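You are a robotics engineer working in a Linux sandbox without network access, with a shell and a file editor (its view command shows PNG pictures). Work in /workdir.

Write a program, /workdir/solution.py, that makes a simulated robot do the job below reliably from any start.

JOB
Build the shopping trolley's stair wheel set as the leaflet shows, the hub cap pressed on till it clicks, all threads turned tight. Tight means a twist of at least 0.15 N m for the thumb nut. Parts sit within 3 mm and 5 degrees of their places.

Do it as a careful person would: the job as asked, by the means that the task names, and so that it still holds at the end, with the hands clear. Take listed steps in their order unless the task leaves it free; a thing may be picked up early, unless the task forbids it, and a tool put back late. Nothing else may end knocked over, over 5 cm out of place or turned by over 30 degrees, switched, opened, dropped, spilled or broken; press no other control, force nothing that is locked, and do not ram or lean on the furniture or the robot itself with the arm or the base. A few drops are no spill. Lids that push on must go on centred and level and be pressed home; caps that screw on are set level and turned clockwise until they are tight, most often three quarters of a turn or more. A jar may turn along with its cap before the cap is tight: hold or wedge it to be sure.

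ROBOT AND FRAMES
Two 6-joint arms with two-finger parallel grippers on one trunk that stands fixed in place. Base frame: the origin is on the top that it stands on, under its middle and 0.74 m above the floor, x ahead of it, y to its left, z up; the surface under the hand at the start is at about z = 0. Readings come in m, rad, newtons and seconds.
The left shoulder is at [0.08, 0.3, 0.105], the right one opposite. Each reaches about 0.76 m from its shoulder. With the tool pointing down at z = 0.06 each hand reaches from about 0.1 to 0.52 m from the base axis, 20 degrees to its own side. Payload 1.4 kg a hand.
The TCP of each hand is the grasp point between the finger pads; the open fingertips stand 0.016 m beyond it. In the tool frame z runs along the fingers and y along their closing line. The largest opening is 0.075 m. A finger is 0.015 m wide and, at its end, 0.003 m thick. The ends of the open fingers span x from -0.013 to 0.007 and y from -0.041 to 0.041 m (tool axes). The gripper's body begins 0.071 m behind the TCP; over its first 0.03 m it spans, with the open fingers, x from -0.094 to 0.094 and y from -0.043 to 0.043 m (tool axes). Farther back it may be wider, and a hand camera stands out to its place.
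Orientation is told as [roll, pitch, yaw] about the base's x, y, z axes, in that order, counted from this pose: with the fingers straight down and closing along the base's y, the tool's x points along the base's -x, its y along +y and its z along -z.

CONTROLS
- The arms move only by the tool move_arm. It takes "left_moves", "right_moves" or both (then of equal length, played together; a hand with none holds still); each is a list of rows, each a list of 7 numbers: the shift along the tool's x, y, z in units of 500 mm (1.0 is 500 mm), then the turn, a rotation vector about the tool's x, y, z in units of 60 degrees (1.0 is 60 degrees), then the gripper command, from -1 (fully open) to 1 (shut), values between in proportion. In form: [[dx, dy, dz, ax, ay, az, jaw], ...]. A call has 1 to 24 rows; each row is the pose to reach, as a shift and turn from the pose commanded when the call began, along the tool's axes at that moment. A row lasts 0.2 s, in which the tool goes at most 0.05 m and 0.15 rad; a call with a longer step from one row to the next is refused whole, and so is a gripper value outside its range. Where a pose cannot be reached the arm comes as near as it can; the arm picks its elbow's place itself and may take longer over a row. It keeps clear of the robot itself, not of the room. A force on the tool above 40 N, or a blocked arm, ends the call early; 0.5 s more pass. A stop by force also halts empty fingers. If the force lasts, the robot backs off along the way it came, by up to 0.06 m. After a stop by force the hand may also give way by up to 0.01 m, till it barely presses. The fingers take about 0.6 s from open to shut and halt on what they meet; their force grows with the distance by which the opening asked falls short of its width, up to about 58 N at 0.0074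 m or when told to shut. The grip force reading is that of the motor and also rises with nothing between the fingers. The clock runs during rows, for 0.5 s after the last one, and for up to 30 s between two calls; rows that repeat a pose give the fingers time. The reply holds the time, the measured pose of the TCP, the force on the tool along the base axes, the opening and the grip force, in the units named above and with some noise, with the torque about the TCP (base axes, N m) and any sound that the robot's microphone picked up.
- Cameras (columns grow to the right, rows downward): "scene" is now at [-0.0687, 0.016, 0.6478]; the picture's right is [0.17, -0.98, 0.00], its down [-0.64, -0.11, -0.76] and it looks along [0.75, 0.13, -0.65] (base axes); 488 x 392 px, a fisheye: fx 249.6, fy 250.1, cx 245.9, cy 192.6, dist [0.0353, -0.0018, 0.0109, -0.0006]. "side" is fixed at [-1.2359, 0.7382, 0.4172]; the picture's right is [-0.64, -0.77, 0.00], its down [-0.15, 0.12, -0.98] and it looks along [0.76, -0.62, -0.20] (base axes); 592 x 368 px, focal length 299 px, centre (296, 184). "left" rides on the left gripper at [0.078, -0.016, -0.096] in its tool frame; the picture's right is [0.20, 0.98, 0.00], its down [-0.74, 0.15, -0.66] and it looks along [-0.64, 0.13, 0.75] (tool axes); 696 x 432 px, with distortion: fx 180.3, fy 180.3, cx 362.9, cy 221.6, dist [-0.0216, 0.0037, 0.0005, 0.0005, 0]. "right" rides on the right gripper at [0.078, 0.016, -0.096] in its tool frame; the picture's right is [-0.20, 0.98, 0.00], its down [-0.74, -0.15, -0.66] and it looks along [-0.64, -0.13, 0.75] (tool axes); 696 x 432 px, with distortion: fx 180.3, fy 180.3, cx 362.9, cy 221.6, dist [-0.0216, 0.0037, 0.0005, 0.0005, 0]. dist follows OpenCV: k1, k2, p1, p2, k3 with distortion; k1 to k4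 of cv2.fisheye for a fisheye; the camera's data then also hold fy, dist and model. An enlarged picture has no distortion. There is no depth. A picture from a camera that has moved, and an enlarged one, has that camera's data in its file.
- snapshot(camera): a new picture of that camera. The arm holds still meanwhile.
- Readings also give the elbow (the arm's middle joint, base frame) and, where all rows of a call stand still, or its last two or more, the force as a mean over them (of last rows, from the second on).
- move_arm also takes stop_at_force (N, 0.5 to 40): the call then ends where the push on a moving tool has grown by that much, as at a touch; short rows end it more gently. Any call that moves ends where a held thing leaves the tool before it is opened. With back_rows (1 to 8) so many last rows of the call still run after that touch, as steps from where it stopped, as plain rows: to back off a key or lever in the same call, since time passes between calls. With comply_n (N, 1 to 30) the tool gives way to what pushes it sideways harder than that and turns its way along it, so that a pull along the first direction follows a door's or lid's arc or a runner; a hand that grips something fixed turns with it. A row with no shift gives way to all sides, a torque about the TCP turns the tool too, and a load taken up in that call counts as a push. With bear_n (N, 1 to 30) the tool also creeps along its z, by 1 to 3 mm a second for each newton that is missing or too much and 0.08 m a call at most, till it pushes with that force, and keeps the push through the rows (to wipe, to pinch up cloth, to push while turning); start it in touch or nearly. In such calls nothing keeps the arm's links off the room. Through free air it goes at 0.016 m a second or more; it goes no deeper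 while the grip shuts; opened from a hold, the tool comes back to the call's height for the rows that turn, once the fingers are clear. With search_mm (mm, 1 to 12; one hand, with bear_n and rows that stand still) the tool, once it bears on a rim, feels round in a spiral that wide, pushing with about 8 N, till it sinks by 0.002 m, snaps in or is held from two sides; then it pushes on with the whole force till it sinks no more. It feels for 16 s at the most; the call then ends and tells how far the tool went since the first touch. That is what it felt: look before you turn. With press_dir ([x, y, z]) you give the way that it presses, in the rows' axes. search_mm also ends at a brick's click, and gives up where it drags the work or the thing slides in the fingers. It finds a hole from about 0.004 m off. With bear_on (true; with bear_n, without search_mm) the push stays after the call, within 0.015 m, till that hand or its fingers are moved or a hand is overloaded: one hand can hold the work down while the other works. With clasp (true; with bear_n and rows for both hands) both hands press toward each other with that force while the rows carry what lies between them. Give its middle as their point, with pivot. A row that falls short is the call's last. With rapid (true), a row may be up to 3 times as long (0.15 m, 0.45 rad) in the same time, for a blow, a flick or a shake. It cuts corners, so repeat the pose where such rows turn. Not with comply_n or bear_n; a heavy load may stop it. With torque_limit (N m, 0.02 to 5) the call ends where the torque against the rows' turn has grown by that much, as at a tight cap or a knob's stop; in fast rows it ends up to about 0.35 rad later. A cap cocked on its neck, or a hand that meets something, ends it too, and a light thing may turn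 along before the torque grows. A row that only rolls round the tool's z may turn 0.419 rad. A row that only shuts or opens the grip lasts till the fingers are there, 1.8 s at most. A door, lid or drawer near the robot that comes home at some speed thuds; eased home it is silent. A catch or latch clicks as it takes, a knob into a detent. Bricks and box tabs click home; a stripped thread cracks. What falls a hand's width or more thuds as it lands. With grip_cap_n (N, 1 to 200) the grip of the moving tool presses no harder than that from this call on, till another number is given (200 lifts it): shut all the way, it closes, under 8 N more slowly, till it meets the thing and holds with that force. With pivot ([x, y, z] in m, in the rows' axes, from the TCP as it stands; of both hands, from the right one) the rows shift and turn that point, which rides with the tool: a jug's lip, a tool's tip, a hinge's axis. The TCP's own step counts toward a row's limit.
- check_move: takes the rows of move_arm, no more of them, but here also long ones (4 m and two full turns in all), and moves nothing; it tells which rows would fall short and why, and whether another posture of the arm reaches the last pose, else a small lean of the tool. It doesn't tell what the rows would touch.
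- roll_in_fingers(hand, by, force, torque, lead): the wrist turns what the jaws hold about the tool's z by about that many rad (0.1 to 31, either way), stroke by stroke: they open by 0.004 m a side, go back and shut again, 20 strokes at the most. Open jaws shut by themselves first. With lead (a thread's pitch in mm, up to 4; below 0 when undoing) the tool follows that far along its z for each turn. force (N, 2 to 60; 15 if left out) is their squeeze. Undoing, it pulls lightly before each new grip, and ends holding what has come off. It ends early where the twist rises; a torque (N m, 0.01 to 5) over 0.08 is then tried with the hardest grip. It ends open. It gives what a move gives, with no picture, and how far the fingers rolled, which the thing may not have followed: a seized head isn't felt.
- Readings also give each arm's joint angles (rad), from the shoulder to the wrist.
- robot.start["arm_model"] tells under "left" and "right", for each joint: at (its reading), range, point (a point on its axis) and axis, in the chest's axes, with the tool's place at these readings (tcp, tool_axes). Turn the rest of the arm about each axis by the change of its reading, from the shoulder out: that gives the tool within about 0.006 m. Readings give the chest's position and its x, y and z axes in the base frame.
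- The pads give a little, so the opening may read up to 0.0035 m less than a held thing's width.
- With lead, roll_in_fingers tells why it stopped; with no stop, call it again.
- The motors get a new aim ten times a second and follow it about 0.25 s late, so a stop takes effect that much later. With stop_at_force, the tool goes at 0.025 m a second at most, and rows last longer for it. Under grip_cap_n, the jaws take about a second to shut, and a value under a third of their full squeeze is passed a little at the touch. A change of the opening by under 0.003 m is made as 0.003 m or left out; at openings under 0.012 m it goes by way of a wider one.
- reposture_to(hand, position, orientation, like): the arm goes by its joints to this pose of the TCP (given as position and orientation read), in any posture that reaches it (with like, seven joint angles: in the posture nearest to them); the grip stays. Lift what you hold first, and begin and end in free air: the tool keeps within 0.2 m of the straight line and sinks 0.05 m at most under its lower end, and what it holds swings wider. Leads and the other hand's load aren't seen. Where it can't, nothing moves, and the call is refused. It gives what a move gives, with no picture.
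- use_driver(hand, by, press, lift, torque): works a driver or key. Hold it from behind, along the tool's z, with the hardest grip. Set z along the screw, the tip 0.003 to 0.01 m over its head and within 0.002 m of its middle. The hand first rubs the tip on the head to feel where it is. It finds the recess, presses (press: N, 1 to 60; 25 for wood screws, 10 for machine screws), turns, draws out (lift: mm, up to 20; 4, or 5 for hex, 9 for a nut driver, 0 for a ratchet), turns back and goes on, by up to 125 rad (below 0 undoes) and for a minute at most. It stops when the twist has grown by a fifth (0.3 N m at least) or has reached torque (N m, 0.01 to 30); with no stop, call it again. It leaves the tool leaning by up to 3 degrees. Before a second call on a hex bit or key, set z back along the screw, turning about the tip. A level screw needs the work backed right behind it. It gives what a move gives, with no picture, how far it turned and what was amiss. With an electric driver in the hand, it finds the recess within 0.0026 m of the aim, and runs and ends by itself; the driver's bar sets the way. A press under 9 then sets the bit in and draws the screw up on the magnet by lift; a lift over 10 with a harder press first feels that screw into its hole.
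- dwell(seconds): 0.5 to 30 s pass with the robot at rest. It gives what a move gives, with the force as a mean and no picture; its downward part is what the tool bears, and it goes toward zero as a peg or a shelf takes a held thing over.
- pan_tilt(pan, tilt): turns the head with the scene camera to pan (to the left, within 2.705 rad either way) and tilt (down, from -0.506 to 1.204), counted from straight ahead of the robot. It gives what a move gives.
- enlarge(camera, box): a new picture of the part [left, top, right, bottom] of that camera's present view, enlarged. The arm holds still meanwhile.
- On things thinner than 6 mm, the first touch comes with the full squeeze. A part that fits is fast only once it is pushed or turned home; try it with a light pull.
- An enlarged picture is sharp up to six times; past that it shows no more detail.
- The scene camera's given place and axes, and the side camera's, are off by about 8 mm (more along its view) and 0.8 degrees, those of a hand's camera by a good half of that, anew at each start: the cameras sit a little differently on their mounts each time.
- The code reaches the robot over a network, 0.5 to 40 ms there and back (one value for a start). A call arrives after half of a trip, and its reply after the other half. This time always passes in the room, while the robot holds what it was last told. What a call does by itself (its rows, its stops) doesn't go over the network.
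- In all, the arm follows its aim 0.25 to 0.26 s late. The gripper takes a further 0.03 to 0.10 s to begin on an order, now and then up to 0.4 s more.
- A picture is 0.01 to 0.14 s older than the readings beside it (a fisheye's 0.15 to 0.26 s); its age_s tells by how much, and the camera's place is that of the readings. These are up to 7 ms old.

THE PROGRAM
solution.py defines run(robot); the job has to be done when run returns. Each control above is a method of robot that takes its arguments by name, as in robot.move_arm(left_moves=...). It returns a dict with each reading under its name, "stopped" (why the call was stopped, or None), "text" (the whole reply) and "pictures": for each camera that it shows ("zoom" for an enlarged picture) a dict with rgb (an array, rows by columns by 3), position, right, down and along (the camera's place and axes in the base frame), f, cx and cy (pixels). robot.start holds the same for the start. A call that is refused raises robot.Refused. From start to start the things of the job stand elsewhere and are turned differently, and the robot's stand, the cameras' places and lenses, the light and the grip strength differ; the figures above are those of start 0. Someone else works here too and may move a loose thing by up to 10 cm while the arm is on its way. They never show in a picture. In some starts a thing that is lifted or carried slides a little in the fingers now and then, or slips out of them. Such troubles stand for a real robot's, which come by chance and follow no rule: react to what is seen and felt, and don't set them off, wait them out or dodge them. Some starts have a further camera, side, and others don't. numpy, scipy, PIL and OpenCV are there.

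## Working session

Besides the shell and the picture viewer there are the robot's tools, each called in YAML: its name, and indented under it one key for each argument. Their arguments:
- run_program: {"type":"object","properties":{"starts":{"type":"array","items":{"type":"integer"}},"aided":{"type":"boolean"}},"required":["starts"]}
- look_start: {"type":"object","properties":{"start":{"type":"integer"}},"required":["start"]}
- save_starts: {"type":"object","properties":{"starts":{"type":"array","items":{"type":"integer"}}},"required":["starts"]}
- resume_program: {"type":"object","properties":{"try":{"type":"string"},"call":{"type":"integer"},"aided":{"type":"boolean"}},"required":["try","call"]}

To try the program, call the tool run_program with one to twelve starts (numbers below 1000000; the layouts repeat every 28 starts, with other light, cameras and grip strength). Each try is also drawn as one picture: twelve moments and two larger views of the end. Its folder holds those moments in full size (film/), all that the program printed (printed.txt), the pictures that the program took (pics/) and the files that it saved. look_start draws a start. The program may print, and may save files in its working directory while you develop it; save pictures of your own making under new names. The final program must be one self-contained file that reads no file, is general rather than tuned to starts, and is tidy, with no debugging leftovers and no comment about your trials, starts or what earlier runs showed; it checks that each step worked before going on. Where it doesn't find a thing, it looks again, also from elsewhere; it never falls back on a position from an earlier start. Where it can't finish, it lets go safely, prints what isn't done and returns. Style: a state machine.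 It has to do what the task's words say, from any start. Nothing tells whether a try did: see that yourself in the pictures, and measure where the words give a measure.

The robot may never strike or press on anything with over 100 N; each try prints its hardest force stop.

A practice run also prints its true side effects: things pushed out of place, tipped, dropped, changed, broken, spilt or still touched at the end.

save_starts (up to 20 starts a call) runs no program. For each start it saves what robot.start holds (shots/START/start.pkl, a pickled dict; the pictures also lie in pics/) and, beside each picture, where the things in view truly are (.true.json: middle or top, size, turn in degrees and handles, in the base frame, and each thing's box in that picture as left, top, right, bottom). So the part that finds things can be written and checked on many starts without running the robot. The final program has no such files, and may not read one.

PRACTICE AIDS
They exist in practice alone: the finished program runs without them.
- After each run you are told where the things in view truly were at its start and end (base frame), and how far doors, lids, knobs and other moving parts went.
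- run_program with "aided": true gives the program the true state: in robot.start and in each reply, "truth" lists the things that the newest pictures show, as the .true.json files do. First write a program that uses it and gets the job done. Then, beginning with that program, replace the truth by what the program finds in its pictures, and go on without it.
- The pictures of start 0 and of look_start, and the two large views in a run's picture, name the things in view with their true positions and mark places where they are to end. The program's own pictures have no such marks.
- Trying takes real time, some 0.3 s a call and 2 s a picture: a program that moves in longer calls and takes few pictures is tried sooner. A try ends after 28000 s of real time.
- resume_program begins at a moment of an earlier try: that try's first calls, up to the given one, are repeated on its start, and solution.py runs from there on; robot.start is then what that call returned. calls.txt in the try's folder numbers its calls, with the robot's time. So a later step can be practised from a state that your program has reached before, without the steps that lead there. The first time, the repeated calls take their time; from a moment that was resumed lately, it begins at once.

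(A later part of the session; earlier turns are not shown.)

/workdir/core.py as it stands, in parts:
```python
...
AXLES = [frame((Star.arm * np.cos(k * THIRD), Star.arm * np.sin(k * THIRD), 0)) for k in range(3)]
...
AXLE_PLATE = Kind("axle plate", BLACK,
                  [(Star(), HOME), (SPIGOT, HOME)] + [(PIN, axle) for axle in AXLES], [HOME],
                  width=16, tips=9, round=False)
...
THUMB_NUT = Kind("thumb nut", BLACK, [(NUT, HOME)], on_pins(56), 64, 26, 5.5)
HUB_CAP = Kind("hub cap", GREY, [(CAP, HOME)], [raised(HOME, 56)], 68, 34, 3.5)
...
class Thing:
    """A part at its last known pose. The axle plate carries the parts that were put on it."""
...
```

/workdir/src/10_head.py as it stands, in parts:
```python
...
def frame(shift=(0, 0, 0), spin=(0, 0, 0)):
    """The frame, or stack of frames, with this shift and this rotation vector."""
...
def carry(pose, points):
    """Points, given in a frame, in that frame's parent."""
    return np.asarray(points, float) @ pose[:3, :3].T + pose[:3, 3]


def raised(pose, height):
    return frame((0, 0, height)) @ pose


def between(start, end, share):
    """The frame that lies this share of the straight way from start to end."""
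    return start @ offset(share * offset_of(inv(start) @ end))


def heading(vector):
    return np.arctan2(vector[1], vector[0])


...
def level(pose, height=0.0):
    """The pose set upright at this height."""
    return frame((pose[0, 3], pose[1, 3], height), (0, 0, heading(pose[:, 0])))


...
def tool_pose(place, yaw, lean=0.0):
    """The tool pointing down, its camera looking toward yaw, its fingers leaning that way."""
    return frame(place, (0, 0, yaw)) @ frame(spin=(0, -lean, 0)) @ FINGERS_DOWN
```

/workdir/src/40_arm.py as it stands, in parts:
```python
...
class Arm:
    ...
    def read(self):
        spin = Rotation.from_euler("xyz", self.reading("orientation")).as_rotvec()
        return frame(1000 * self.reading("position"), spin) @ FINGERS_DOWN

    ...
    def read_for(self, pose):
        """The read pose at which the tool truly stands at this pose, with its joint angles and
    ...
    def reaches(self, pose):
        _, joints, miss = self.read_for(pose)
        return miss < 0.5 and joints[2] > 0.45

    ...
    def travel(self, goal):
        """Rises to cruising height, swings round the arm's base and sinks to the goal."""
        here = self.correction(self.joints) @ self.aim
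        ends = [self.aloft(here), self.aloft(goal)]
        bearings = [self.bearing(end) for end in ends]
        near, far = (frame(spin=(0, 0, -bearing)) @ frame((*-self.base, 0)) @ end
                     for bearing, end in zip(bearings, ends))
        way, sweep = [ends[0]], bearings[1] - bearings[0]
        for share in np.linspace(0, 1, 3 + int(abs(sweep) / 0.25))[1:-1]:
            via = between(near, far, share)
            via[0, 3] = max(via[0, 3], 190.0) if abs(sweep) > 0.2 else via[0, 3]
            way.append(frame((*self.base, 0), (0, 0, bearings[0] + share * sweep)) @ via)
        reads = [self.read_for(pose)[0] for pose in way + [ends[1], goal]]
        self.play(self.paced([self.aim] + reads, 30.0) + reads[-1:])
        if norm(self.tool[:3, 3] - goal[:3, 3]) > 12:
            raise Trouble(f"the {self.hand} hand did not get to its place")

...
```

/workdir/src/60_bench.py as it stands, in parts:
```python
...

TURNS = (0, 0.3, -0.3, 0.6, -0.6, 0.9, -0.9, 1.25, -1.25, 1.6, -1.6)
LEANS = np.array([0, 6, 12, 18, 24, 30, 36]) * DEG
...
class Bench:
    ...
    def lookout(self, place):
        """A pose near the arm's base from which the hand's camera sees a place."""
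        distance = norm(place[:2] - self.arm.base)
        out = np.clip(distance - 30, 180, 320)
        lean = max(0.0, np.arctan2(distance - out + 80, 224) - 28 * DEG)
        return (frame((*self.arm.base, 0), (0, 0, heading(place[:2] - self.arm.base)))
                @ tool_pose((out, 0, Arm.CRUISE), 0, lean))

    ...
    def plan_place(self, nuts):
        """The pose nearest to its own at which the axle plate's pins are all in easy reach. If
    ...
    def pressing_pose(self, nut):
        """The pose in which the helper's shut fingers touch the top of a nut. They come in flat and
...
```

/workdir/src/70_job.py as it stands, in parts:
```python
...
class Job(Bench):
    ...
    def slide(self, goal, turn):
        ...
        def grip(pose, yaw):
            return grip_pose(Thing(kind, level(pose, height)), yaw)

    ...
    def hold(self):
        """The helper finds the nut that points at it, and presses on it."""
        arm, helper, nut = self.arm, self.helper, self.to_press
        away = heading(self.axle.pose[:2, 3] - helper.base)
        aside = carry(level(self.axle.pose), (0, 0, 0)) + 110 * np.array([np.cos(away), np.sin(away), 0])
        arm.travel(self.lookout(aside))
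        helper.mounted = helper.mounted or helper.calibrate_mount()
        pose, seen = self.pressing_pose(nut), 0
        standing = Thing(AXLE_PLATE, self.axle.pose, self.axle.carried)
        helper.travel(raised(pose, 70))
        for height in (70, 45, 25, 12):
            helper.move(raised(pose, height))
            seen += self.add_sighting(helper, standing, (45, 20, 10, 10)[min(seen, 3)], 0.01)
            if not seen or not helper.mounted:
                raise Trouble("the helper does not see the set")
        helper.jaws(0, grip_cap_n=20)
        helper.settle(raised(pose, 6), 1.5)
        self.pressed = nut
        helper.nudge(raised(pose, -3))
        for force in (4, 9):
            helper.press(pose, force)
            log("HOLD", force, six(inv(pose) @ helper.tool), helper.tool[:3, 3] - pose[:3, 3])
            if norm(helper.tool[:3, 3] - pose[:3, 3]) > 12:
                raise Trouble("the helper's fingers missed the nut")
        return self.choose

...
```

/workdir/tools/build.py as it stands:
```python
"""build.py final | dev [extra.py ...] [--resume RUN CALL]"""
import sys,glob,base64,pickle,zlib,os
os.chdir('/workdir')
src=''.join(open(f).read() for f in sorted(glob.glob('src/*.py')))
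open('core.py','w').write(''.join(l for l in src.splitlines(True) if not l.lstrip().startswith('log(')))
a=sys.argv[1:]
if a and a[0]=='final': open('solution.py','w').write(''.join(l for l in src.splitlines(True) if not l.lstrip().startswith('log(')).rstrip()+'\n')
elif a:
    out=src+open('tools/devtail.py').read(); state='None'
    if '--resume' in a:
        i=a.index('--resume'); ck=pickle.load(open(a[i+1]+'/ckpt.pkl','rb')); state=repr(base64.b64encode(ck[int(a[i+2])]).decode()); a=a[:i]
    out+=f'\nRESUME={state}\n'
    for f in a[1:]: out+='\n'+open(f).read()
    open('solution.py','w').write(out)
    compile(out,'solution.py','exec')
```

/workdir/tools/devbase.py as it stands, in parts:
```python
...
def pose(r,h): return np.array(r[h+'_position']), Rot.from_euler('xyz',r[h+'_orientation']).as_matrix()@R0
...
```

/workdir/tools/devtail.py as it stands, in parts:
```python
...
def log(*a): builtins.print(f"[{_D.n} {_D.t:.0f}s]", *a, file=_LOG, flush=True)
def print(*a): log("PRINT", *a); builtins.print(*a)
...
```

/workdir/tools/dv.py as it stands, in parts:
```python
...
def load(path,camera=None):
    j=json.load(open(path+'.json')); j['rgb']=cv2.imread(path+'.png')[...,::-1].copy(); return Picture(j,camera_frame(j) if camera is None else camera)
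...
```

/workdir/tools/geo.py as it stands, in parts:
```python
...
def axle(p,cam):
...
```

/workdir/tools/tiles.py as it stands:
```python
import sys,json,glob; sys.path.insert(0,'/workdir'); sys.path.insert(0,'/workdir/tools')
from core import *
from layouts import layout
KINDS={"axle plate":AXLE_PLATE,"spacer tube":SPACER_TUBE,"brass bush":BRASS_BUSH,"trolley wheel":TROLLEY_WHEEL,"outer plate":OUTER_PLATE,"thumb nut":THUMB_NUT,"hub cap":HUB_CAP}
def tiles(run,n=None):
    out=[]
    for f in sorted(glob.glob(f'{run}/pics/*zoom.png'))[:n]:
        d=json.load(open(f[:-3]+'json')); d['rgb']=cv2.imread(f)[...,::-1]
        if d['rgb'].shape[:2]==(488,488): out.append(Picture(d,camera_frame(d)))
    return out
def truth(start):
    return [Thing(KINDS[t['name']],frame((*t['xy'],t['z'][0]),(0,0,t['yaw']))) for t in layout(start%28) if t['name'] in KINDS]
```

```bash
cd /workdir; cat > tools/sub.py <<'E'
def sub(f,a,b,n=1):
    f='/workdir/'+f if not f.startswith('/') else f
    s=open(f).read(); assert s.count(a)>=1,('missing',f,a); assert n==0 or s.count(a)==n,('count',s.count(a),a); open(f,'w').write(s.replace(a,b))
def cut(f,a,b,new):
    "replace from a up to (not including) b"
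    f='/workdir/'+f; s=open(f).read(); i=s.index(a); j=s.index(b,i+1); open(f,'w').write(s[:i]+new+s[j:])
E
python3 - <<'E'
import sys; sys.path.insert(0,'/workdir/tools')
from sub import *
cut('src/40_arm.py','''        near, far = (frame(spin=(0, 0, -bearing))''','''        reads = [self.read_for(pose)[0] for pose in way''','''        rolls = [self.read_for(end)[1][5] for end in ends]
        near, far = (frame(spin=(0, 0, -bearing)) @ frame((*-self.base, 0)) @ end
                     @ frame(spin=(0, 0, roll)) for bearing, end, roll in zip(bearings, ends, rolls))
        way, sweep, twirl = [ends[0]], bearings[1] - bearings[0], rolls[1] - rolls[0]
        for share in np.linspace(0, 1, 3 + int(4 * abs(sweep) + abs(twirl)))[1:-1]:
            via = between(near, far, share) @ frame(spin=(0, 0, -rolls[0] - share * twirl))
            via[0, 3] = max(via[0, 3], 190.0) if abs(sweep) > 0.2 else via[0, 3]
            way.append(frame((*self.base, 0), (0, 0, bearings[0] + share * sweep)) @ via)
''')
sub('src/60_bench.py','1.25, -1.25, 1.6, -1.6)','1.2, -1.2, 1.5, -1.5)')
sub('src/70_job.py','level(pose, height)), yaw)','level(pose, height + 1)), yaw)')
sub('src/70_job.py','''aside = carry(level(self.axle.pose), (0, 0, 0)) + 110 * np.array([np.cos(away), np.sin(away), 0])
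        arm.travel(self.lookout(aside))''','''arm.travel(self.lookout(self.axle.pose[:2, 3] + 110 * np.array([np.cos(away), np.sin(away)])))''')
E
python3 tools/build.py; cat > /tmp/k2.py <<'E'
import sys,pickle,time; sys.path.insert(0,'/workdir/tools')
from tiles import *
np.set_printoptions(precision=2,suppress=True)
class R:
    Refused=KeyError
    def check_move(s,**k): return {"text":"every row"}
for n in range(28):
    r=R(); r.start=pickle.load(open(f'/workdir/shots/{n}/start.pkl','rb')); j=Job(r); T=truth(n)
    j.axle=next(t for t in T if t.kind is AXLE_PLATE); j.loose=[t for t in T if t is not j.axle]
    j.arm,j.helper=sorted((j.arm,j.helper),key=lambda a:norm(a.base-j.axle.pose[:2,3]))
    if n==0:
        for yaw in(0,1): print(j.arm.read_for(tool_pose((300,300,100),yaw))[1], j.arm.read_for(tool_pose((300,300,100),0)@frame(spin=(0,0,-yaw)))[1][5])
    p0=j.axle.pose; g,_=j.plan_place([]); out=[n,(g-p0)[:2,3],round(heading((inv(p0)@g)[:,0]),1),round(min(norm((g@a)[:2,3]-j.arm.base) for a in AXLES))]; j.axle.pose=g
    j.pegs=[level(t.pose) for t in j.loose if t.kind.stand]; j.loose=[t for t in j.loose if t.kind is HUB_CAP]
    nuts=[Thing(THUMB_NUT,s) for s in THUMB_NUT.seats]; j.axle.carried=nuts
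    for k in range(2):
        p=j.axle.pose; g,nut=j.plan_place(nuts); j.axle.pose=g; pp=j.pressing_pose(nut)
        out+=['|',(g-p0)[:2,3],round(heading((inv(p)@g)[:,0]),1),round(norm(pp[:2,3]-j.helper.base)),j.helper.reaches(pp),j.helper.reaches(raised(pp,70))]; nuts=[x for x in nuts if x is not nut]
    print(*out)
E
python3 /tmp/k2.py
```

```text
[-0.    0.07  1.87  1.22  1.57 -0.  ] -0.0002726279684674176
[-0.14  0.    1.94  1.22  1.57  0.86] 0.862018905278748
0 [0. 0.] 0.2 163 | [0. 0.] 0.0 603 True True | [0. 0.] -1.7 603 True True
1 [ 16. -24.] 0.1 162 | [ 24. -24.] 0.1 553 True True | [ 24. -24.] -2.1 553 True True
2 [0. 0.] -0.0 257 | [0. 0.] -0.1 382 True True | [0. 0.] 1.8 382 True True
3 [0. 0.] -0.0 223 | [0. 0.] 0.1 577 True True | [0. 0.] -1.8 577 True True
4 [16.  8.] -0.1 161 | [16.  8.] 0.0 572 True True | [16.  8.] -2.1 572 True True
5 [0. 0.] -0.0 164 | [0. 0.] -0.0 571 True True | [0. 0.] -2.1 571 True True
6 [0. 0.] -0.0 249 | [0. 0.] -0.0 495 True True | [0. 0.] -1.8 495 True True
7 [0. 0.] -0.0 170 | [0. 0.] -0.0 583 True True | [0. 0.] -1.9 583 True True
8 [32.  0.] 0.4 163 | [32.  0.] 0.0 573 True True | [32.  0.] -2.0 572 True True
9 [8. 0.] -0.2 165 | [8. 8.] 0.0 576 True True | [8. 8.] -2.0 575 True True
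10 [8. 8.] 0.1 161 | [8. 8.] 0.0 595 True True | [8. 8.] 2.0 596 True True
11 [ 16. -16.] -0.0 163 | [ 16. -16.] -0.0 563 True True | [ 16. -16.] 2.1 563 True True
12 [0. 0.] -0.0 194 | [0. 0.] -0.1 563 True True | [0. 0.] 1.8 562 True True
13 [8. 0.] 0.5 161 | [8. 0.] 0.0 588 True True | [8. 0.] -2.0 588 True True
14 [24.  0.] 0.0 159 | [24.  0.] 0.0 563 True True | [24.  0.] -2.1 563 True True
15 [16.  8.] -0.0 161 | [16.  8.] 0.1 568 True True | [16.  8.] -2.1 568 True True
16 [0. 0.] 0.0 173 | [0. 0.] 0.0 540 True True | [0. 0.] -1.9 542 True True
17 [0. 0.] -0.0 196 | [0. 0.] -0.0 479 True True | [0. 0.] -1.9 480 True True
18 [24.  0.] 0.0 161 | [24.  0.] 0.0 588 True True | [24.  0.] -2.0 587 True True
19 [0. 0.] 0.0 214 | [0. 0.] 0.0 554 True True | [0. 0.] -1.9 554 True True
20 [0. 0.] -0.0 196 | [0. 0.] 0.1 557 True True | [0. 0.] -1.8 556 True True
21 [0. 0.] -0.8 161 | [16. -8.] 0.4 437 True True | [16. -8.] 2.1 437 True True
22 [0. 0.] 0.0 229 | [0. 0.] 0.0 584 True True | [0. 0.] 1.9 585 True True
23 [40. -8.] 0.2 161 | [40. -8.] 0.1 564 True True | [40. -8.] -2.1 564 True True
24 [0. 0.] 0.0 172 | [0. 0.] 0.3 557 True True | [0. 0.] -1.8 556 True True
25 [0. 0.] -0.3 226 | [0. 0.] 0.2 454 True True | [0. 0.] -1.8 455 True True
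26 [8. 0.] -0.2 160 | [8. 0.] -0.0 555 True True | [8. 0.] 2.1 555 True True
27 [16.  8.] -0.3 160 | [16.  8.] -0.0 570 True True | [16.  8.] -2.1 570 True True
```

```bash
cd /workdir
python3 tools/build.py dev
```

```text
(no output)
```

run_program:
  starts: [56,58,64,68,73,70,81,79]
  aided: true

```text
start 56: the program ran to its end; ended at 745 s after 717 calls; force stops 0; side effects: none; picture: runs/024_start56/film.png
truly, at the start (base frame, m): axle plate middle [0.265, 0.342, 0.032], turned -99.0 degrees; spacer tube middle [0.121, 0.052, 0.033], turned 166.0 degrees; brass bush middle [0.157, 0.197, 0.033], turned 166.0 degrees; trolley wheel middle [0.134, 0.43, 0.02], turned 164.0 degrees; brass bush middle [0.145, 0.151, 0.033], turned 166.0 degrees; trolley wheel middle [0.229, 0.543, 0.02], turned 179.0 degrees; brass bush middle [0.134, 0.104, 0.033], turned 166.0 degrees; trolley wheel middle [0.454, 0.572, 0.02], turned -164.0 degrees; outer plate middle [0.349, 0.152, 0.01], turned -88.0 degrees; thumb nut middle [0.409, 0.379, 0.009], turned -166.0 degrees; thumb nut middle [0.368, 0.426, 0.009], turned -178.0 degrees; thumb nut middle [0.328, 0.475, 0.009], turned 157.0 degrees; hub cap middle [0.335, 0.037, 0.008], turned -156.0 degrees; centre post middle [0.42, -0.305, 0.04], turned 180.0 degrees; flan mould middle [0.35, -0.26, 0.025], turned 180.0 degrees; carrying knob middle [0.43, -0.22, 0.011], turned -180.0 degrees
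truly, at the end (base frame, m): axle plate middle [0.269, 0.343, 0.032], turned -98.0 degrees; spacer tube middle [0.254, 0.345, 0.028], turned -106.0 degrees; trolley wheel middle [0.231, 0.4, 0.028], turned 119.0 degrees; trolley wheel middle [0.217, 0.298, 0.027], turned 149.0 degrees; trolley wheel middle [0.314, 0.336, 0.028], turned 170.0 degrees; outer plate middle [0.27, 0.342, 0.059], turned -98.0 degrees; thumb nut middle [0.217, 0.297, 0.071], turned 93.0 degrees; thumb nut middle [0.232, 0.4, 0.07], turned 108.0 degrees; thumb nut middle [0.313, 0.336, 0.071], turned 46.0 degrees; hub cap middle [0.335, 0.037, 0.008], turned -156.0 degrees; centre post middle [0.42, -0.305, 0.04], turned 180.0 degrees; flan mould middle [0.35, -0.26, 0.025], turned 180.0 degrees; carrying knob middle [0.43, -0.22, 0.011], turned -180.0 degrees; flan mould middle [0.26, -0.26, 0.025], turned 180.0 degrees; flan mould middle [0.35, -0.17, 0.025], turned 180.0 degrees; flan carrier base middle [0.31, -0.42, 0.011], turned -90.0 degrees
In 'bring': the left arm stopped short: stopped in row 5 (left hand): the held thing left the tool; the commanded pose is now the measured one.
In 'approach': the outer plate is no longer where it was.
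In 'approach': the thumb nut is no longer where it was.
In 'arrange': there is no room to take the axle plate.
In 'arrange': there is no room to take the axle plate.
In 'arrange': there is no room to take the axle plate.
In 'arrange': there is no room to take the axle plate.
In 'arrange': there is no room to take the axle plate.
In 'arrange': there is no room to take the axle plate.
In 'arrange': there is no room to take the axle plate.
Not done: a hub cap is not put on.
Not done: a thumb nut is not tight.
Not done: a thumb nut is not tight.
Not done: a thumb nut is not tight.

start 58: the program ran to its end; ended at 244 s after 158 calls; force stops 0; side effects: stair tube is still touched; picture: runs/024_start58/film.png
truly, at the start (base frame, m): axle plate middle [0.308, 0.09, 0.032], turned -76.0 degrees; spacer tube middle [0.258, -0.225, 0.033], turned -148.0 degrees; brass bush middle [0.177, -0.098, 0.033], turned -148.0 degrees; trolley wheel middle [0.174, 0.236, 0.02], turned -155.0 degrees; brass bush middle [0.203, -0.139, 0.033], turned -148.0 degrees; trolley wheel middle [0.183, 0.403, 0.02], turned -159.0 degrees; brass bush middle [0.229, -0.179, 0.033], turned -148.0 degrees; trolley wheel middle [0.312, 0.375, 0.02], turned 165.0 degrees; outer plate middle [0.371, -0.086, 0.01], turned -87.0 degrees; thumb nut middle [0.319, 0.269, 0.009], turned 148.0 degrees; thumb nut middle [0.304, 0.219, 0.009], turned 165.0 degrees; thumb nut middle [0.376, 0.27, 0.009], turned 176.0 degrees; hub cap middle [0.346, -0.218, 0.008], turned -168.0 degrees; flan mould middle [0.35, -0.37, 0.025], turned 180.0 degrees; carrying knob middle [0.43, -0.42, 0.011], turned -180.0 degrees; flan mould middle [0.26, -0.37, 0.025], turned 180.0 degrees
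truly, at the end (base frame, m): axle plate middle [0.308, 0.09, 0.032], turned -76.0 degrees; spacer tube middle [0.298, 0.085, 0.098], turned -121.0 degrees; brass bush middle [0.177, -0.098, 0.033], turned -148.0 degrees; trolley wheel middle [0.174, 0.236, 0.02], turned -155.0 degrees; brass bush middle [0.203, -0.138, 0.033], turned -148.0 degrees; trolley wheel middle [0.183, 0.403, 0.02], turned -159.0 degrees; brass bush middle [0.229, -0.179, 0.033], turned -148.0 degrees; trolley wheel middle [0.312, 0.375, 0.02], turned 165.0 degrees; outer plate middle [0.371, -0.086, 0.01], turned -87.0 degrees; thumb nut middle [0.319, 0.269, 0.009], turned 148.0 degrees; thumb nut middle [0.304, 0.219, 0.009], turned 165.0 degrees; thumb nut middle [0.376, 0.27, 0.009], turned 176.0 degrees; hub cap middle [0.346, -0.218, 0.008], turned -168.0 degrees; peg board middle [0.219, -0.164, 0.012], turned -58.0 degrees; leaflet middle [0.592, 0.076, 0.133], turned -79.0 degrees; flan mould middle [0.35, -0.37, 0.025], turned 180.0 degrees
In 'calibrate': the left arm stopped short: reach.
In 'approach': the spacer tube is no longer where it was.
In 'grasp': the spacer tube does not lie in the fingers as it should.
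Traceback (most recent call last):
  File "solution.py", line 1811, in run
    _D.job = job = Job(P); job.run(job.survey)
                           ~~~~~~~^^^^^^^^^^^^
  File "solution.py", line 1227, in run
    state = self.step(state)
  File "solution.py", line 1783, in _dev_step
    return _step(self, state)
  File "solution.py", line 1241, in step
    return state()
  File "solution.py", line 1391, in bring
    self.sight_held(self.bias)
                    ^^^^^^^^^
AttributeError: 'Job' object has no attribute 'bias'

start 64: the program ran to its end; ended at 810 s after 739 calls; force stops 0; side effects: none; picture: runs/024_start64/film.png
truly, at the start (base frame, m): axle plate middle [0.229, 0.309, 0.032], turned -111.0 degrees; spacer tube middle [0.197, 0.039, 0.033], turned -164.0 degrees; brass bush middle [0.156, 0.183, 0.033], turned -164.0 degrees; trolley wheel middle [0.263, 0.488, 0.02], turned -178.0 degrees; brass bush middle [0.169, 0.137, 0.033], turned -164.0 degrees; trolley wheel middle [0.219, 0.598, 0.02], turned -160.0 degrees; brass bush middle [0.182, 0.091, 0.033], turned -164.0 degrees; trolley wheel middle [0.406, 0.576, 0.02], turned 179.0 degrees; outer plate middle [0.338, 0.126, 0.01], turned -89.0 degrees; thumb nut middle [0.376, 0.455, 0.009], turned -168.0 degrees; thumb nut middle [0.377, 0.301, 0.009], turned -174.0 degrees; thumb nut middle [0.43, 0.434, 0.009], turned 168.0 degrees; hub cap middle [0.294, 0.009, 0.008], turned 143.0 degrees; centre post middle [0.42, -0.305, 0.04], turned 180.0 degrees; flan mould middle [0.35, -0.26, 0.025], turned 180.0 degrees; carrying knob middle [0.43, -0.22, 0.011], turned -180.0 degrees
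truly, at the end (base frame, m): axle plate middle [0.256, 0.309, 0.032], turned -91.0 degrees; spacer tube middle [0.24, 0.31, 0.028], turned -96.0 degrees; trolley wheel middle [0.212, 0.363, 0.027], turned 169.0 degrees; trolley wheel middle [0.208, 0.258, 0.027], turned 149.0 degrees; trolley wheel middle [0.3, 0.307, 0.027], turned 80.0 degrees; outer plate middle [0.255, 0.309, 0.059], turned -90.0 degrees; thumb nut middle [0.209, 0.258, 0.071], turned 73.0 degrees; thumb nut middle [0.211, 0.362, 0.071], turned 131.0 degrees; thumb nut middle [0.3, 0.308, 0.071], turned 60.0 degrees; hub cap middle [0.294, 0.009, 0.008], turned 143.0 degrees; centre post middle [0.42, -0.305, 0.04], turned 180.0 degrees; flan mould middle [0.35, -0.26, 0.025], turned 180.0 degrees; carrying knob middle [0.43, -0.22, 0.011], turned -180.0 degrees; flan mould middle [0.26, -0.26, 0.025], turned 180.0 degrees; flan mould middle [0.35, -0.17, 0.025], turned 180.0 degrees; leaflet middle [0.585, 0.374, 0.133], turned -94.0 degrees
In 'hold': the helper does not see the set.
In 'hold': the helper does not see the set.
In 'hold': the helper does not see the set.
In 'hold': the helper does not see the set.
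In 'hold': the helper does not see the set.
In 'hold': the helper does not see the set.
In 'hold': the helper does not see the set.
Not done: a hub cap is not put on.
Not done: a thumb nut is not tight.
Not done: a thumb nut is not tight.
Not done: a thumb nut is not tight.

start 68: the program ran to its end; ended at 906 s after 816 calls; force stops 0; side effects: none; picture: runs/024_start68/film.png
truly, at the start (base frame, m): axle plate middle [0.315, 0.29, 0.032], turned -66.0 degrees; spacer tube middle [0.143, 0.006, 0.033], turned 161.0 degrees; brass bush middle [0.192, 0.148, 0.033], turned 161.0 degrees; trolley wheel middle [0.194, 0.455, 0.02], turned 149.0 degrees; brass bush middle [0.176, 0.103, 0.033], turned 161.0 degrees; trolley wheel middle [0.223, 0.59, 0.02], turned 169.0 degrees; brass bush middle [0.161, 0.057, 0.033], turned 161.0 degrees; trolley wheel middle [0.338, 0.557, 0.02], turned -161.0 degrees; outer plate middle [0.365, 0.12, 0.01], turned -90.0 degrees; thumb nut middle [0.31, 0.443, 0.009], turned -175.0 degrees; thumb nut middle [0.377, 0.433, 0.009], turned -178.0 degrees; hub cap middle [0.368, -0.05, 0.008], turned -171.0 degrees; centre post middle [0.42, -0.305, 0.04], turned 180.0 degrees; flan mould middle [0.35, -0.26, 0.025], turned 180.0 degrees; carrying knob middle [0.43, -0.22, 0.011], turned -180.0 degrees; flan mould middle [0.35, -0.17, 0.025], turned 180.0 degrees
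truly, at the end (base frame, m): axle plate middle [0.316, 0.296, 0.032], turned -63.0 degrees; spacer tube middle [0.302, 0.288, 0.028], turned -127.0 degrees; trolley wheel middle [0.355, 0.316, 0.027], turned 112.0 degrees; trolley wheel middle [0.252, 0.321, 0.027], turned 113.0 degrees; trolley wheel middle [0.299, 0.229, 0.029], turned 139.0 degrees; outer plate middle [0.316, 0.295, 0.059], turned -63.0 degrees; thumb nut middle [0.355, 0.316, 0.064], turned 127.0 degrees; thumb nut middle [0.251, 0.321, 0.069], turned -86.0 degrees; thumb nut middle [0.299, 0.229, 0.071], turned 65.0 degrees; hub cap middle [0.368, -0.05, 0.008], turned -171.0 degrees; leaflet middle [0.577, 0.389, 0.133], turned -94.0 degrees; peg board middle [0.167, 0.076, 0.012], turned -109.0 degrees; flan mould middle [0.35, -0.17, 0.025], turned 180.0 degrees; flan mould middle [0.26, -0.17, 0.025], turned 180.0 degrees
In 'approach': the wheel is no longer where it was.
In 'wind': the left arm stopped short: stopped in row 13 (left hand): the held thing left the tool; the commanded pose is now the measured one.
In 'recover': the right arm stopped short: reach.
In 'recover': the place is out of reach.
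In 'recover': the place is out of reach.
In 'recover': the place is out of reach.
In 'recover': the place is out of reach.
In 'recover': the place is out of reach.
In 'finish': the place is out of reach.
Not done: a hub cap is not put on.
Not done: a thumb nut is not tight.
Not done: a thumb nut is not tight.
Not done: a thumb nut is not tight.

start 73: the program ran to its end; ended at 85 s after 49 calls; force stops 0; side effects: none; picture: runs/024_start73/film.png
truly, at the start (base frame, m): axle plate middle [0.301, -0.203, 0.032], turned -99.0 degrees; spacer tube middle [0.252, -0.531, 0.033], turned -164.0 degrees; brass bush middle [0.21, -0.387, 0.033], turned -164.0 degrees; trolley wheel middle [0.131, -0.061, 0.02], turned -160.0 degrees; brass bush middle [0.223, -0.433, 0.033], turned -164.0 degrees; trolley wheel middle [0.26, 0.077, 0.02], turned 168.0 degrees; brass bush middle [0.237, -0.479, 0.033], turned -164.0 degrees; trolley wheel middle [0.372, 0.045, 0.02], turned 168.0 degrees; outer plate middle [0.376, -0.383, 0.01], turned -81.0 degrees; thumb nut middle [0.43, -0.106, 0.009], turned -170.0 degrees; thumb nut middle [0.285, -0.021, 0.009], turned 178.0 degrees; thumb nut middle [0.317, -0.08, 0.009], turned 157.0 degrees; hub cap middle [0.359, -0.494, 0.008], turned -169.0 degrees; flan mould middle [0.26, -0.67, 0.025], turned 180.0 degrees; flan mould middle [0.26, -0.76, 0.025], turned 180.0 degrees; flan mould middle [0.35, -0.67, 0.025], turned 180.0 degrees
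truly, at the end (base frame, m): axle plate middle [0.301, -0.203, 0.032], turned -99.0 degrees; spacer tube middle [0.252, -0.531, 0.033], turned -164.0 degrees; brass bush middle [0.21, -0.387, 0.033], turned -164.0 degrees; trolley wheel middle [0.131, -0.061, 0.02], turned -160.0 degrees; brass bush middle [0.223, -0.433, 0.033], turned -164.0 degrees; trolley wheel middle [0.26, 0.077, 0.02], turned 168.0 degrees; brass bush middle [0.237, -0.479, 0.033], turned -164.0 degrees; trolley wheel middle [0.372, 0.045, 0.02], turned 168.0 degrees; outer plate middle [0.376, -0.383, 0.01], turned -81.0 degrees; thumb nut middle [0.43, -0.106, 0.009], turned -170.0 degrees; thumb nut middle [0.285, -0.021, 0.009], turned 178.0 degrees; thumb nut middle [0.317, -0.08, 0.009], turned 157.0 degrees; hub cap middle [0.359, -0.494, 0.008], turned -169.0 degrees; leaflet middle [0.589, -0.16, 0.133], turned -85.0 degrees; peg board middle [0.232, -0.462, 0.012], turned -74.0 degrees
In 'calibrate': the right arm stopped short: reach.
In 'survey': the right arm stopped short: reach.
In 'survey': the right arm stopped short: reach.
In 'survey': the place is out of reach.
In 'survey': the place is out of reach.
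In 'survey': the place is out of reach.
In 'survey': the place is out of reach.
In 'finish': the place is out of reach.
Not done: a spacer tube is not put on.
Not done: a brass bush is not put on.
Not done: a brass bush is not put on.
Not done: a brass bush is not put on.
Not done: a wheel is not put on.
Not done: a wheel is not put on.
Not done: a wheel is not put on.
Not done: a outer plate is not put on.
Not done: a thumb nut is not put on.
Not done: a thumb nut is not put on.
Not done: a thumb nut is not put on.
Not done: a hub cap is not put on.

start 70: the program ran to its end; ended at 764 s after 669 calls; force stops 0; side effects: none; picture: runs/024_start70/film.png
truly, at the start (base frame, m): axle plate middle [0.232, 0.306, 0.032], turned -88.0 degrees; spacer tube middle [0.146, 0.036, 0.033], turned -174.0 degrees; brass bush middle [0.13, 0.185, 0.033], turned -174.0 degrees; trolley wheel middle [0.187, 0.468, 0.02], turned -176.0 degrees; brass bush middle [0.135, 0.137, 0.033], turned -174.0 degrees; trolley wheel middle [0.242, 0.609, 0.02], turned -166.0 degrees; brass bush middle [0.141, 0.09, 0.033], turned -174.0 degrees; trolley wheel middle [0.373, 0.538, 0.02], turned 168.0 degrees; outer plate middle [0.386, 0.146, 0.01], turned -108.0 degrees; thumb nut middle [0.265, 0.421, 0.009], turned 167.0 degrees; thumb nut middle [0.416, 0.381, 0.009], turned -174.0 degrees; thumb nut middle [0.434, 0.319, 0.009], turned 167.0 degrees; hub cap middle [0.232, 0.092, 0.008], turned 148.0 degrees; centre post middle [0.42, -0.305, 0.04], turned 180.0 degrees; flan mould middle [0.35, -0.26, 0.025], turned 180.0 degrees; carrying knob middle [0.43, -0.22, 0.011], turned -180.0 degrees
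truly, at the end (base frame, m): axle plate middle [0.266, 0.31, 0.032], turned -79.0 degrees; spacer tube middle [0.251, 0.307, 0.028], turned -99.0 degrees; trolley wheel middle [0.31, 0.317, 0.028], turned 134.0 degrees; trolley wheel middle [0.212, 0.352, 0.029], turned 173.0 degrees; trolley wheel middle [0.231, 0.25, 0.027], turned 116.0 degrees; outer plate middle [0.265, 0.31, 0.059], turned -79.0 degrees; thumb nut middle [0.31, 0.318, 0.071], turned 52.0 degrees; thumb nut middle [0.212, 0.353, 0.071], turned -72.0 degrees; thumb nut middle [0.231, 0.25, 0.071], turned 62.0 degrees; hub cap middle [0.232, 0.092, 0.008], turned 148.0 degrees; centre post middle [0.42, -0.305, 0.04], turned 180.0 degrees; flan mould middle [0.35, -0.26, 0.025], turned 180.0 degrees; carrying knob middle [0.43, -0.22, 0.011], turned -180.0 degrees; flan mould middle [0.26, -0.26, 0.025], turned 180.0 degrees; flan mould middle [0.35, -0.17, 0.025], turned 180.0 degrees; leaflet middle [0.586, 0.216, 0.133], turned -90.0 degrees
In 'hold': the helper does not see the set.
In 'hold': the helper does not see the set.
In 'hold': the helper does not see the set.
In 'hold': the helper does not see the set.
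In 'hold': the helper does not see the set.
In 'hold': the helper does not see the set.
In 'hold': the helper does not see the set.
Not done: a hub cap is not put on.
Not done: a thumb nut is not tight.
Not done: a thumb nut is not tight.
Not done: a thumb nut is not tight.

start 81: the program ran to its end; ended at 815 s after 772 calls; force stops 0; side effects: none; picture: runs/024_start81/film.png
truly, at the start (base frame, m): axle plate middle [0.305, 0.171, 0.032], turned -88.0 degrees; spacer tube middle [0.186, 0.029, 0.033], turned -146.0 degrees; brass bush middle [0.102, 0.153, 0.033], turned -146.0 degrees; trolley wheel middle [0.253, 0.375, 0.02], turned 153.0 degrees; brass bush middle [0.129, 0.113, 0.033], turned -146.0 degrees; trolley wheel middle [0.225, 0.488, 0.02], turned 165.0 degrees; brass bush middle [0.156, 0.074, 0.033], turned -146.0 degrees; trolley wheel middle [0.446, 0.479, 0.02], turned -172.0 degrees; outer plate middle [0.306, 0.016, 0.01], turned -96.0 degrees; thumb nut middle [0.365, 0.35, 0.009], turned 160.0 degrees; thumb nut middle [0.421, 0.21, 0.009], turned 162.0 degrees; thumb nut middle [0.452, 0.304, 0.009], turned 145.0 degrees; hub cap middle [0.432, -0.064, 0.008], turned 157.0 degrees; flan mould middle [0.35, -0.27, 0.025], turned 180.0 degrees; carrying knob middle [0.43, -0.32, 0.011], turned -180.0 degrees; flan mould middle [0.35, -0.36, 0.025], turned 180.0 degrees
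truly, at the end (base frame, m): axle plate middle [0.305, 0.175, 0.032], turned -89.0 degrees; spacer tube middle [0.29, 0.175, 0.028], turned -115.0 degrees; trolley wheel middle [0.35, 0.177, 0.027], turned 108.0 degrees; trolley wheel middle [0.259, 0.227, 0.027], turned 85.0 degrees; trolley wheel middle [0.26, 0.123, 0.032], turned 89.0 degrees; outer plate middle [0.305, 0.176, 0.06], turned -89.0 degrees; thumb nut middle [0.349, 0.176, 0.071], turned 40.0 degrees; thumb nut middle [0.258, 0.226, 0.07], turned 64.0 degrees; thumb nut middle [0.261, 0.122, 0.072], turned 5.0 degrees; hub cap middle [0.432, -0.064, 0.008], turned 157.0 degrees; flan mould middle [0.35, -0.27, 0.025], turned 180.0 degrees; flan mould middle [0.35, -0.36, 0.025], turned 180.0 degrees; carrying knob middle [0.43, -0.32, 0.011], turned -180.0 degrees; centre post middle [0.42, -0.405, 0.04], turned 180.0 degrees; flan mould middle [0.26, -0.27, 0.025], turned 180.0 degrees; flan mould middle [0.26, -0.36, 0.025], turned 180.0 degrees
In 'bring': the left arm stopped short: stopped in row 4 (left hand): the held thing left the tool; the commanded pose is now the measured one.
In 'hold': the helper does not see the set.
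In 'hold': the helper does not see the set.
In 'hold': the helper does not see the set.
In 'hold': the helper does not see the set.
In 'hold': the helper does not see the set.
In 'hold': the helper does not see the set.
In 'hold': the helper does not see the set.
Not done: a hub cap is not put on.
Not done: a thumb nut is not tight.
Not done: a thumb nut is not tight.
Not done: a thumb nut is not tight.

start 79: the program ran to its end; ended at 868 s after 782 calls; force stops 0; side effects: none; picture: runs/024_start79/film.png
truly, at the start (base frame, m): axle plate middle [0.222, 0.309, 0.032], turned -105.0 degrees; spacer tube middle [0.21, 0.021, 0.033], turned -152.0 degrees; brass bush middle [0.14, 0.154, 0.033], turned -152.0 degrees; trolley wheel middle [0.245, 0.456, 0.02], turned 176.0 degrees; brass bush middle [0.163, 0.111, 0.033], turned -152.0 degrees; trolley wheel middle [0.255, 0.631, 0.02], turned 155.0 degrees; brass bush middle [0.185, 0.069, 0.033], turned -152.0 degrees; trolley wheel middle [0.424, 0.555, 0.02], turned -176.0 degrees; outer plate middle [0.384, 0.118, 0.01], turned -70.0 degrees; thumb nut middle [0.412, 0.366, 0.009], turned 178.0 degrees; thumb nut middle [0.353, 0.374, 0.009], turned 154.0 degrees; thumb nut middle [0.477, 0.37, 0.009], turned -151.0 degrees; hub cap middle [0.33, -0.056, 0.008], turned 172.0 degrees; centre post middle [0.42, -0.305, 0.04], turned 180.0 degrees; flan mould middle [0.35, -0.26, 0.025], turned 180.0 degrees; carrying knob middle [0.43, -0.22, 0.011], turned -180.0 degrees
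truly, at the end (base frame, m): axle plate middle [0.251, 0.306, 0.032], turned -91.0 degrees; spacer tube middle [0.235, 0.306, 0.028], turned -89.0 degrees; trolley wheel middle [0.206, 0.36, 0.027], turned -169.0 degrees; trolley wheel middle [0.205, 0.255, 0.027], turned 95.0 degrees; trolley wheel middle [0.295, 0.306, 0.027], turned 63.0 degrees; outer plate middle [0.25, 0.306, 0.059], turned -91.0 degrees; thumb nut middle [0.204, 0.255, 0.071], turned 62.0 degrees; thumb nut middle [0.207, 0.359, 0.071], turned -109.0 degrees; thumb nut middle [0.295, 0.305, 0.071], turned 112.0 degrees; hub cap middle [0.33, -0.056, 0.008], turned 172.0 degrees; centre post middle [0.42, -0.305, 0.04], turned 180.0 degrees; flan mould middle [0.35, -0.26, 0.025], turned 180.0 degrees; carrying knob middle [0.43, -0.22, 0.011], turned -180.0 degrees; flan mould middle [0.26, -0.26, 0.025], turned 180.0 degrees; flan mould middle [0.35, -0.17, 0.025], turned 180.0 degrees; flan carrier base middle [0.31, -0.42, 0.011], turned -90.0 degrees
In 'approach': the wheel is no longer where it was.
In 'hold': the helper does not see the set.
In 'hold': the helper does not see the set.
In 'hold': the helper does not see the set.
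In 'hold': the helper does not see the set.
In 'hold': the helper does not see the set.
In 'hold': the helper does not see the set.
In 'hold': the helper does not see the set.
Not done: a hub cap is not put on.
Not done: a thumb nut is not tight.
Not done: a thumb nut is not tight.
Not done: a thumb nut is not tight.
```

```bash
cd /workdir
cat > tools/lg.sh <<'E'
#!/bin/bash
# lg.sh RUN FROMCALL TOCALL [grep-v pattern]
awk -v a=$2 -v b=$3 '{n=substr($1,2)+0} /^\[/ && n>=a && n<=b' runs/$1/dev.txt | sed -E 's/ sd \[.*//; s/  +/ /g; s/\[ /[/g; s/ \]/]/g; s/move_arm/mv/' | grep -Ev "${4:-^$}" | cut -c1-${W:-170}
E
chmod +x tools/lg.sh; for s in 56 58 64 68 73 70 81 79; do echo "== $s $(tail -1 runs/024_start$s/dev.txt)"; grep PRINT runs/024_start$s/dev.txt | head -3 | cut -c1-110; done; W=260 tools/lg.sh 024_start73 10 42 'pan_tilt|leads'
```

```text
== 56 [717 745s] cpu 89.389353847 real 1106.7778668403625 calls 717
[173 209s] PRINT In 'bring': the left arm stopped short: stopped in row 5 (left hand): the held thing left the
[418 449s] PRINT In 'approach': the outer plate is no longer where it was.
[483 516s] PRINT In 'approach': the thumb nut is no longer where it was.
== 58 [158 244s] cpu 78.226948581 real 358.0837194919586 calls 158
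[28 60s] PRINT In 'calibrate': the left arm stopped short: reach.
[116 190s] PRINT In 'approach': the spacer tube is no longer where it was.
[153 235s] PRINT In 'grasp': the spacer tube does not lie in the fingers as it should.
== 64 [739 810s] cpu 94.074110877 real 1204.3196060657501 calls 739
[655 652s] PRINT In 'hold': the helper does not see the set.
[668 676s] PRINT In 'hold': the helper does not see the set.
[681 700s] PRINT In 'hold': the helper does not see the set.
== 68 [816 906s] cpu 102.930105248 real 1573.2130315303802 calls 816
[260 293s] PRINT In 'approach': the wheel is no longer where it was.
[785 868s] PRINT In 'wind': the left arm stopped short: stopped in row 13 (left hand): the held thing left the
[793 884s] PRINT In 'recover': the right arm stopped short: reach.
== 73 [49 84s] cpu 30.029960373 real 143.75679278373718 calls 49
[43 76s] PRINT In 'calibrate': the right arm stopped short: reach.
[44 78s] PRINT In 'survey': the right arm stopped short: reach.
[45 80s] PRINT In 'survey': the right arm stopped short: reach.
== 70 [669 764s] cpu 91.17066729 real 1149.4662792682648 calls 669
[585 611s] PRINT In 'hold': the helper does not see the set.
[598 634s] PRINT In 'hold': the helper does not see the set.
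[611 658s] PRINT In 'hold': the helper does not see the set.
== 81 [772 815s] cpu 99.462828617 real 1179.020342350006 calls 772
[328 339s] PRINT In 'bring': the left arm stopped short: stopped in row 4 (left hand): the held thing left the
[701 686s] PRINT In 'hold': the helper does not see the set.
[712 706s] PRINT In 'hold': the helper does not see the set.
== 79 [782 868s] cpu 103.569601196 real 1159.5292432308197 calls 782
[315 350s] PRINT In 'approach': the wheel is no longer where it was.
[698 713s] PRINT In 'hold': the helper does not see the set.
[711 736s] PRINT In 'hold': the helper does not see the set.
[19 44s] mv 2 [383.7 300. 334.] F [0.2, -0.4, 0.9] M [0.02, 0.01, -0.01] w 74.9 0.1 
[19 44s] STATE calibrate 
[21 48s] mv 13 [369.2 -390.5 123.5] F [-0.9, 0.5, -1.0] M [-0.03, 0.0, -0.01] w 74.9 0.1 
[22 48s] fit 1 calibrate_mount<calibrate match 0.98 n 104 step [-2.69 2.88 1.84 -0.29 -0.14 -0.23]
[23 48s] fit 2 add_sighting<calibrate match 1.00 n 282 step [-12.09 7.64 3.55 -0.43 1.58 0.2]
[23 48s] calibration 0.026040072728581706 [-0. 0.43 0.21 -1.89 -1.01 0.16 0.02 -0.89 0.]
[25 52s] mv 11 [361.6 -387. 126.5] F [-0.2, -0.6, -0.3] M [-0.01, 0.01, -0.02] w 74.9 0.0 
[26 52s] fit 3 add_sighting<calibrate match 1.00 n 283 step [0.11 0.38 -0.26 -0.39 -0.12 0.28]
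[26 52s] calibration 0.6054068343155552 [0. 0.31 0.29 -1.62 -1.27 0.14 -0.04 -0.86 0.03]
[28 57s] mv 20 [360.1 -383.2 126.9] F [3.3, -1.1, 1.1] M [0.06, -0.05, 0.11] w 74.9 0.1 
[29 57s] fit 4 add_sighting<calibrate match 0.94 n 265 step [0.86 0.59 0.18 -0.01 0.29 -0.21]
[29 57s] calibration 0.6795704962687228 [-0. 0.05 0.63 -1.7 -1.18 0.48 0.06 -0.91 0.01]
[31 60s] mv 12 [409.2 -397.1 106.4] F [1.7, -0.9, 0.3] M [0.02, 0.0, -0.02] w 74.9 0.0 
[32 60s] fit 5 add_sighting<calibrate match 0.88 n 189 step [1.01 0.52 0.44 0.54 -0.15 0.17]
[32 60s] calibration 0.6826842161052029 [-0. -0.35 1.27 -2. -1.09 -0.23 0.08 -0.95 0.09]
[34 64s] mv 10 [332.3 -377.1 82.] F [2.6, -0.3, 1.7] M [0.06, 0.06, -0.06] w 74.9 0.0 
[35 64s] fit 6 add_sighting<calibrate match 0.98 n 276 step [-1.65 -0.05 0.89 0.32 0.08 0.12]
[35 64s] calibration 0.945813979680406 [-0.01 0.23 0.61 -1.99 -1.01 -0.41 0.16 -0.91 0.15]
[37 67s] mv 11 [309. -205.1 119.4] F [1.8, 1.3, 1.2] M [-0.03, -0.04, 0.03] w 74.9 0.0 
[38 67s] fit 7 add_sighting<calibrate match 0.84 n 327 step [8.15 0.5 0.82 -0.28 0.09 0.88]
[38 67s] calibration 0.902011335046933 [-0. 0. 0.96 -2.04 -1.2 -0.37 -0.04 -0.89 0.07]
[40 71s] mv 14 [291.5 -185.8 112.6] F [1.1, 0.7, 0.6] M [-0.02, 0.03, -0.05] w 74.9 0.2 
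[41 71s] fit 8 add_sighting<calibrate match 0.79 n 312 step [-2.06 -1.38 -0.31 -0.48 0.45 -0.01]
[41 71s] calibration 0.9576187638982563 [0.01 1.23 -0.6 -1.74 -1.46 -0.33 -0.23 -0.65 0.16]
```

```bash
cd /workdir; W=420 tools/lg.sh 024_start73 42 46 'pan_tilt|leads'; echo; W=420 tools/lg.sh 024_start58 26 29 'fit|calibration'; echo;  W=420 tools/lg.sh 024_start68 783 794 'fit|SITS'; cat runs/024_start73/calls.txt | sed -n 42,45p | cut -c1-300
```

```text
[43 76s] mv 24 [295.6 -191.7 127.] F [0.8, 0.8, -0.3] M [0.01, -0.01, -0.01] w 74.9 0.1 right hand out of reach, approached as far as the arm can: row 18 (row 18: joint 6 at its end (1 is at the shoulder); short by 0.003 m and 0.122 rad)
[43 76s] PRINT In 'calibrate': the right arm stopped short: reach.
[43 76s] STATE recover 
[43 76s] STATE survey 
[44 78s] mv 24 [295.3 -191.6 127.8] F [1.2, 0.3, 1.0] M [0.0, 0.07, -0.02] w 74.9 0.2 right hand out of reach, approached as far as the arm can: row 5 (row 5: joint 6 at its end (1 is at the shoulder); short by 0.007 m and 0.087 rad)
[44 78s] PRINT In 'survey': the right arm stopped short: reach.
[44 78s] STATE recover 
[44 78s] STATE survey 
[45 80s] mv 24 [295.9 -191.1 128.2] F [1.6, 0.3, 0.7] M [0.01, 0.03, 0.0] w 74.9 0.1 right hand out of reach, approached as far as the arm can: row 5 (row 5: joint 6 at its end (1 is at the shoulder); short by 0.007 m and 0.087 rad)
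[45 80s] PRINT In 'survey': the right arm stopped short: reach.
[45 80s] STATE recover 
[45 80s] STATE survey 
[45 80s] PRINT In 'survey': the place is out of reach.
[45 80s] STATE recover 
[45 80s] STATE survey 
[45 80s] PRINT In 'survey': the place is out of reach.
[45 80s] STATE recover 
[45 80s] STATE survey 
[45 80s] PRINT In 'survey': the place is out of reach.
[45 80s] STATE recover 
[45 80s] STATE survey 
[45 80s] PRINT In 'survey': the place is out of reach.
[45 80s] STATE give_up 
[46 82s] mv 2 [295.9 -191.1 128.2] F [1.2, 0.5, 0.2] M [0.03, 0.02, -0.02] w 74.9 0.1 

[28 60s] mv 18 [351.4 -78.5 120.5] F [-1.6, 2.5, -1.5] M [-0.03, -0.02, 0.01] w 75.0 0.1 left hand out of reach, approached as far as the arm can: row 7 (row 7: joint 4 at its end (1 is at the shoulder); short by 0.004 m and 0.105 rad)
[28 60s] PRINT In 'calibrate': the left arm stopped short: reach.
[28 60s] STATE recover 
[28 60s] STATE survey 
[29 66s] mv 22 [383.7 312.5 356.7] F [0.6, -1.0, -0.4] M [-0.01, 0.03, 0.04] w 75.0 0.1 

[783 862s] mv 2 [361.1 312.6 79.1] F [-0.2, 0.4, -0.3] M [-0.01, -0.01, -0.01] w 40.3 0.1 
[784 864s] mv 1 {'grip_cap_n': 15} [360.8 313.1 79.2] F [-0.3, 0.3, 0.2] M [0.0, 0.01, -0.03] w 25.3 14.7 
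[785 868s] mv 14 {'rapid': True} [356.4 293.3 74.] F [-3.4, 0.3, -1.8] M [-0.03, -0.02, -0.01] w 0.0 6.6 stopped in row 13 (left hand): the held thing left the tool; the commanded pose is now the measured one stopped in row 13 (left hand): the held thing left the tool; the commanded pose is now the measured one
[785 868s] PRINT In 'wind': the left arm stopped short: stopped in row 13 (left hand): the held thing left the tool; the commanded pose is now the measured one.
[785 868s] STATE recover thumb nut
[786 869s] mv 2 [356.6 293.8 74.1] F [-0.9, -0.6, -0.2] M [-0.06, 0.05, 0.01] w 0.0 6.2 
[787 870s] mv 2 [356.8 294.8 74.1] F [-0.7, 0.0, -0.8] M [-0.05, 0.02, 0.04] w 0.0 6.9 
[788 870s] mv 1 [358.4 295.5 74.7] F [1.0, -0.3, 0.6] M [-0.05, 0.04, -0.02] w 14.1 0.2 
[789 873s] mv 8 [359.1 297.9 126.7] F [-0.2, -0.8, -1.5] M [-0.02, -0.02, -0.01] w 14.1 0.1 
[790 876s] mv 16 [305. 236. 174.1] F [0.4, 0.6, -1.5] M [-0.04, 0.02, 0.01] w 0.3 0.1 
[791 880s] mv 14 [303.8 231.6 197.1] F [0.5, 0.4, -3.5] M [0.02, 0.13, 0.02] w 0.0 0.0 
[792 882s] mv 9 [298.7 215.8 317.4] F [0.0, 1.1, 0.2] M [-0.03, 0.02, 0.0] w 0.3 0.1 
[793 884s] mv 24 [342.6 161.4 321.8] F [1.9, 0.9, 0.3] M [0.01, -0.06, 0.04] w 74.9 0.0 right hand out of reach, approached as far as the arm can: row 8 (row 8: joint 6 at its end (1 is at the shoulder); short by 0.005 m and 0.07 rad)
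[793 884s] PRINT In 'recover': the right arm stopped short: reach.
[793 884s] STATE recover thumb nut
[794 885s] mv 2 [357.7 297.5 129.5] F [0.5, 0.3, 0.3] M [-0.04, -0.01, -0.03] w 14.1 0.0 
42 72.2 s check_move
43 76.4 s move_arm
44 78.1 s move_arm
45 79.9 s move_arm
```

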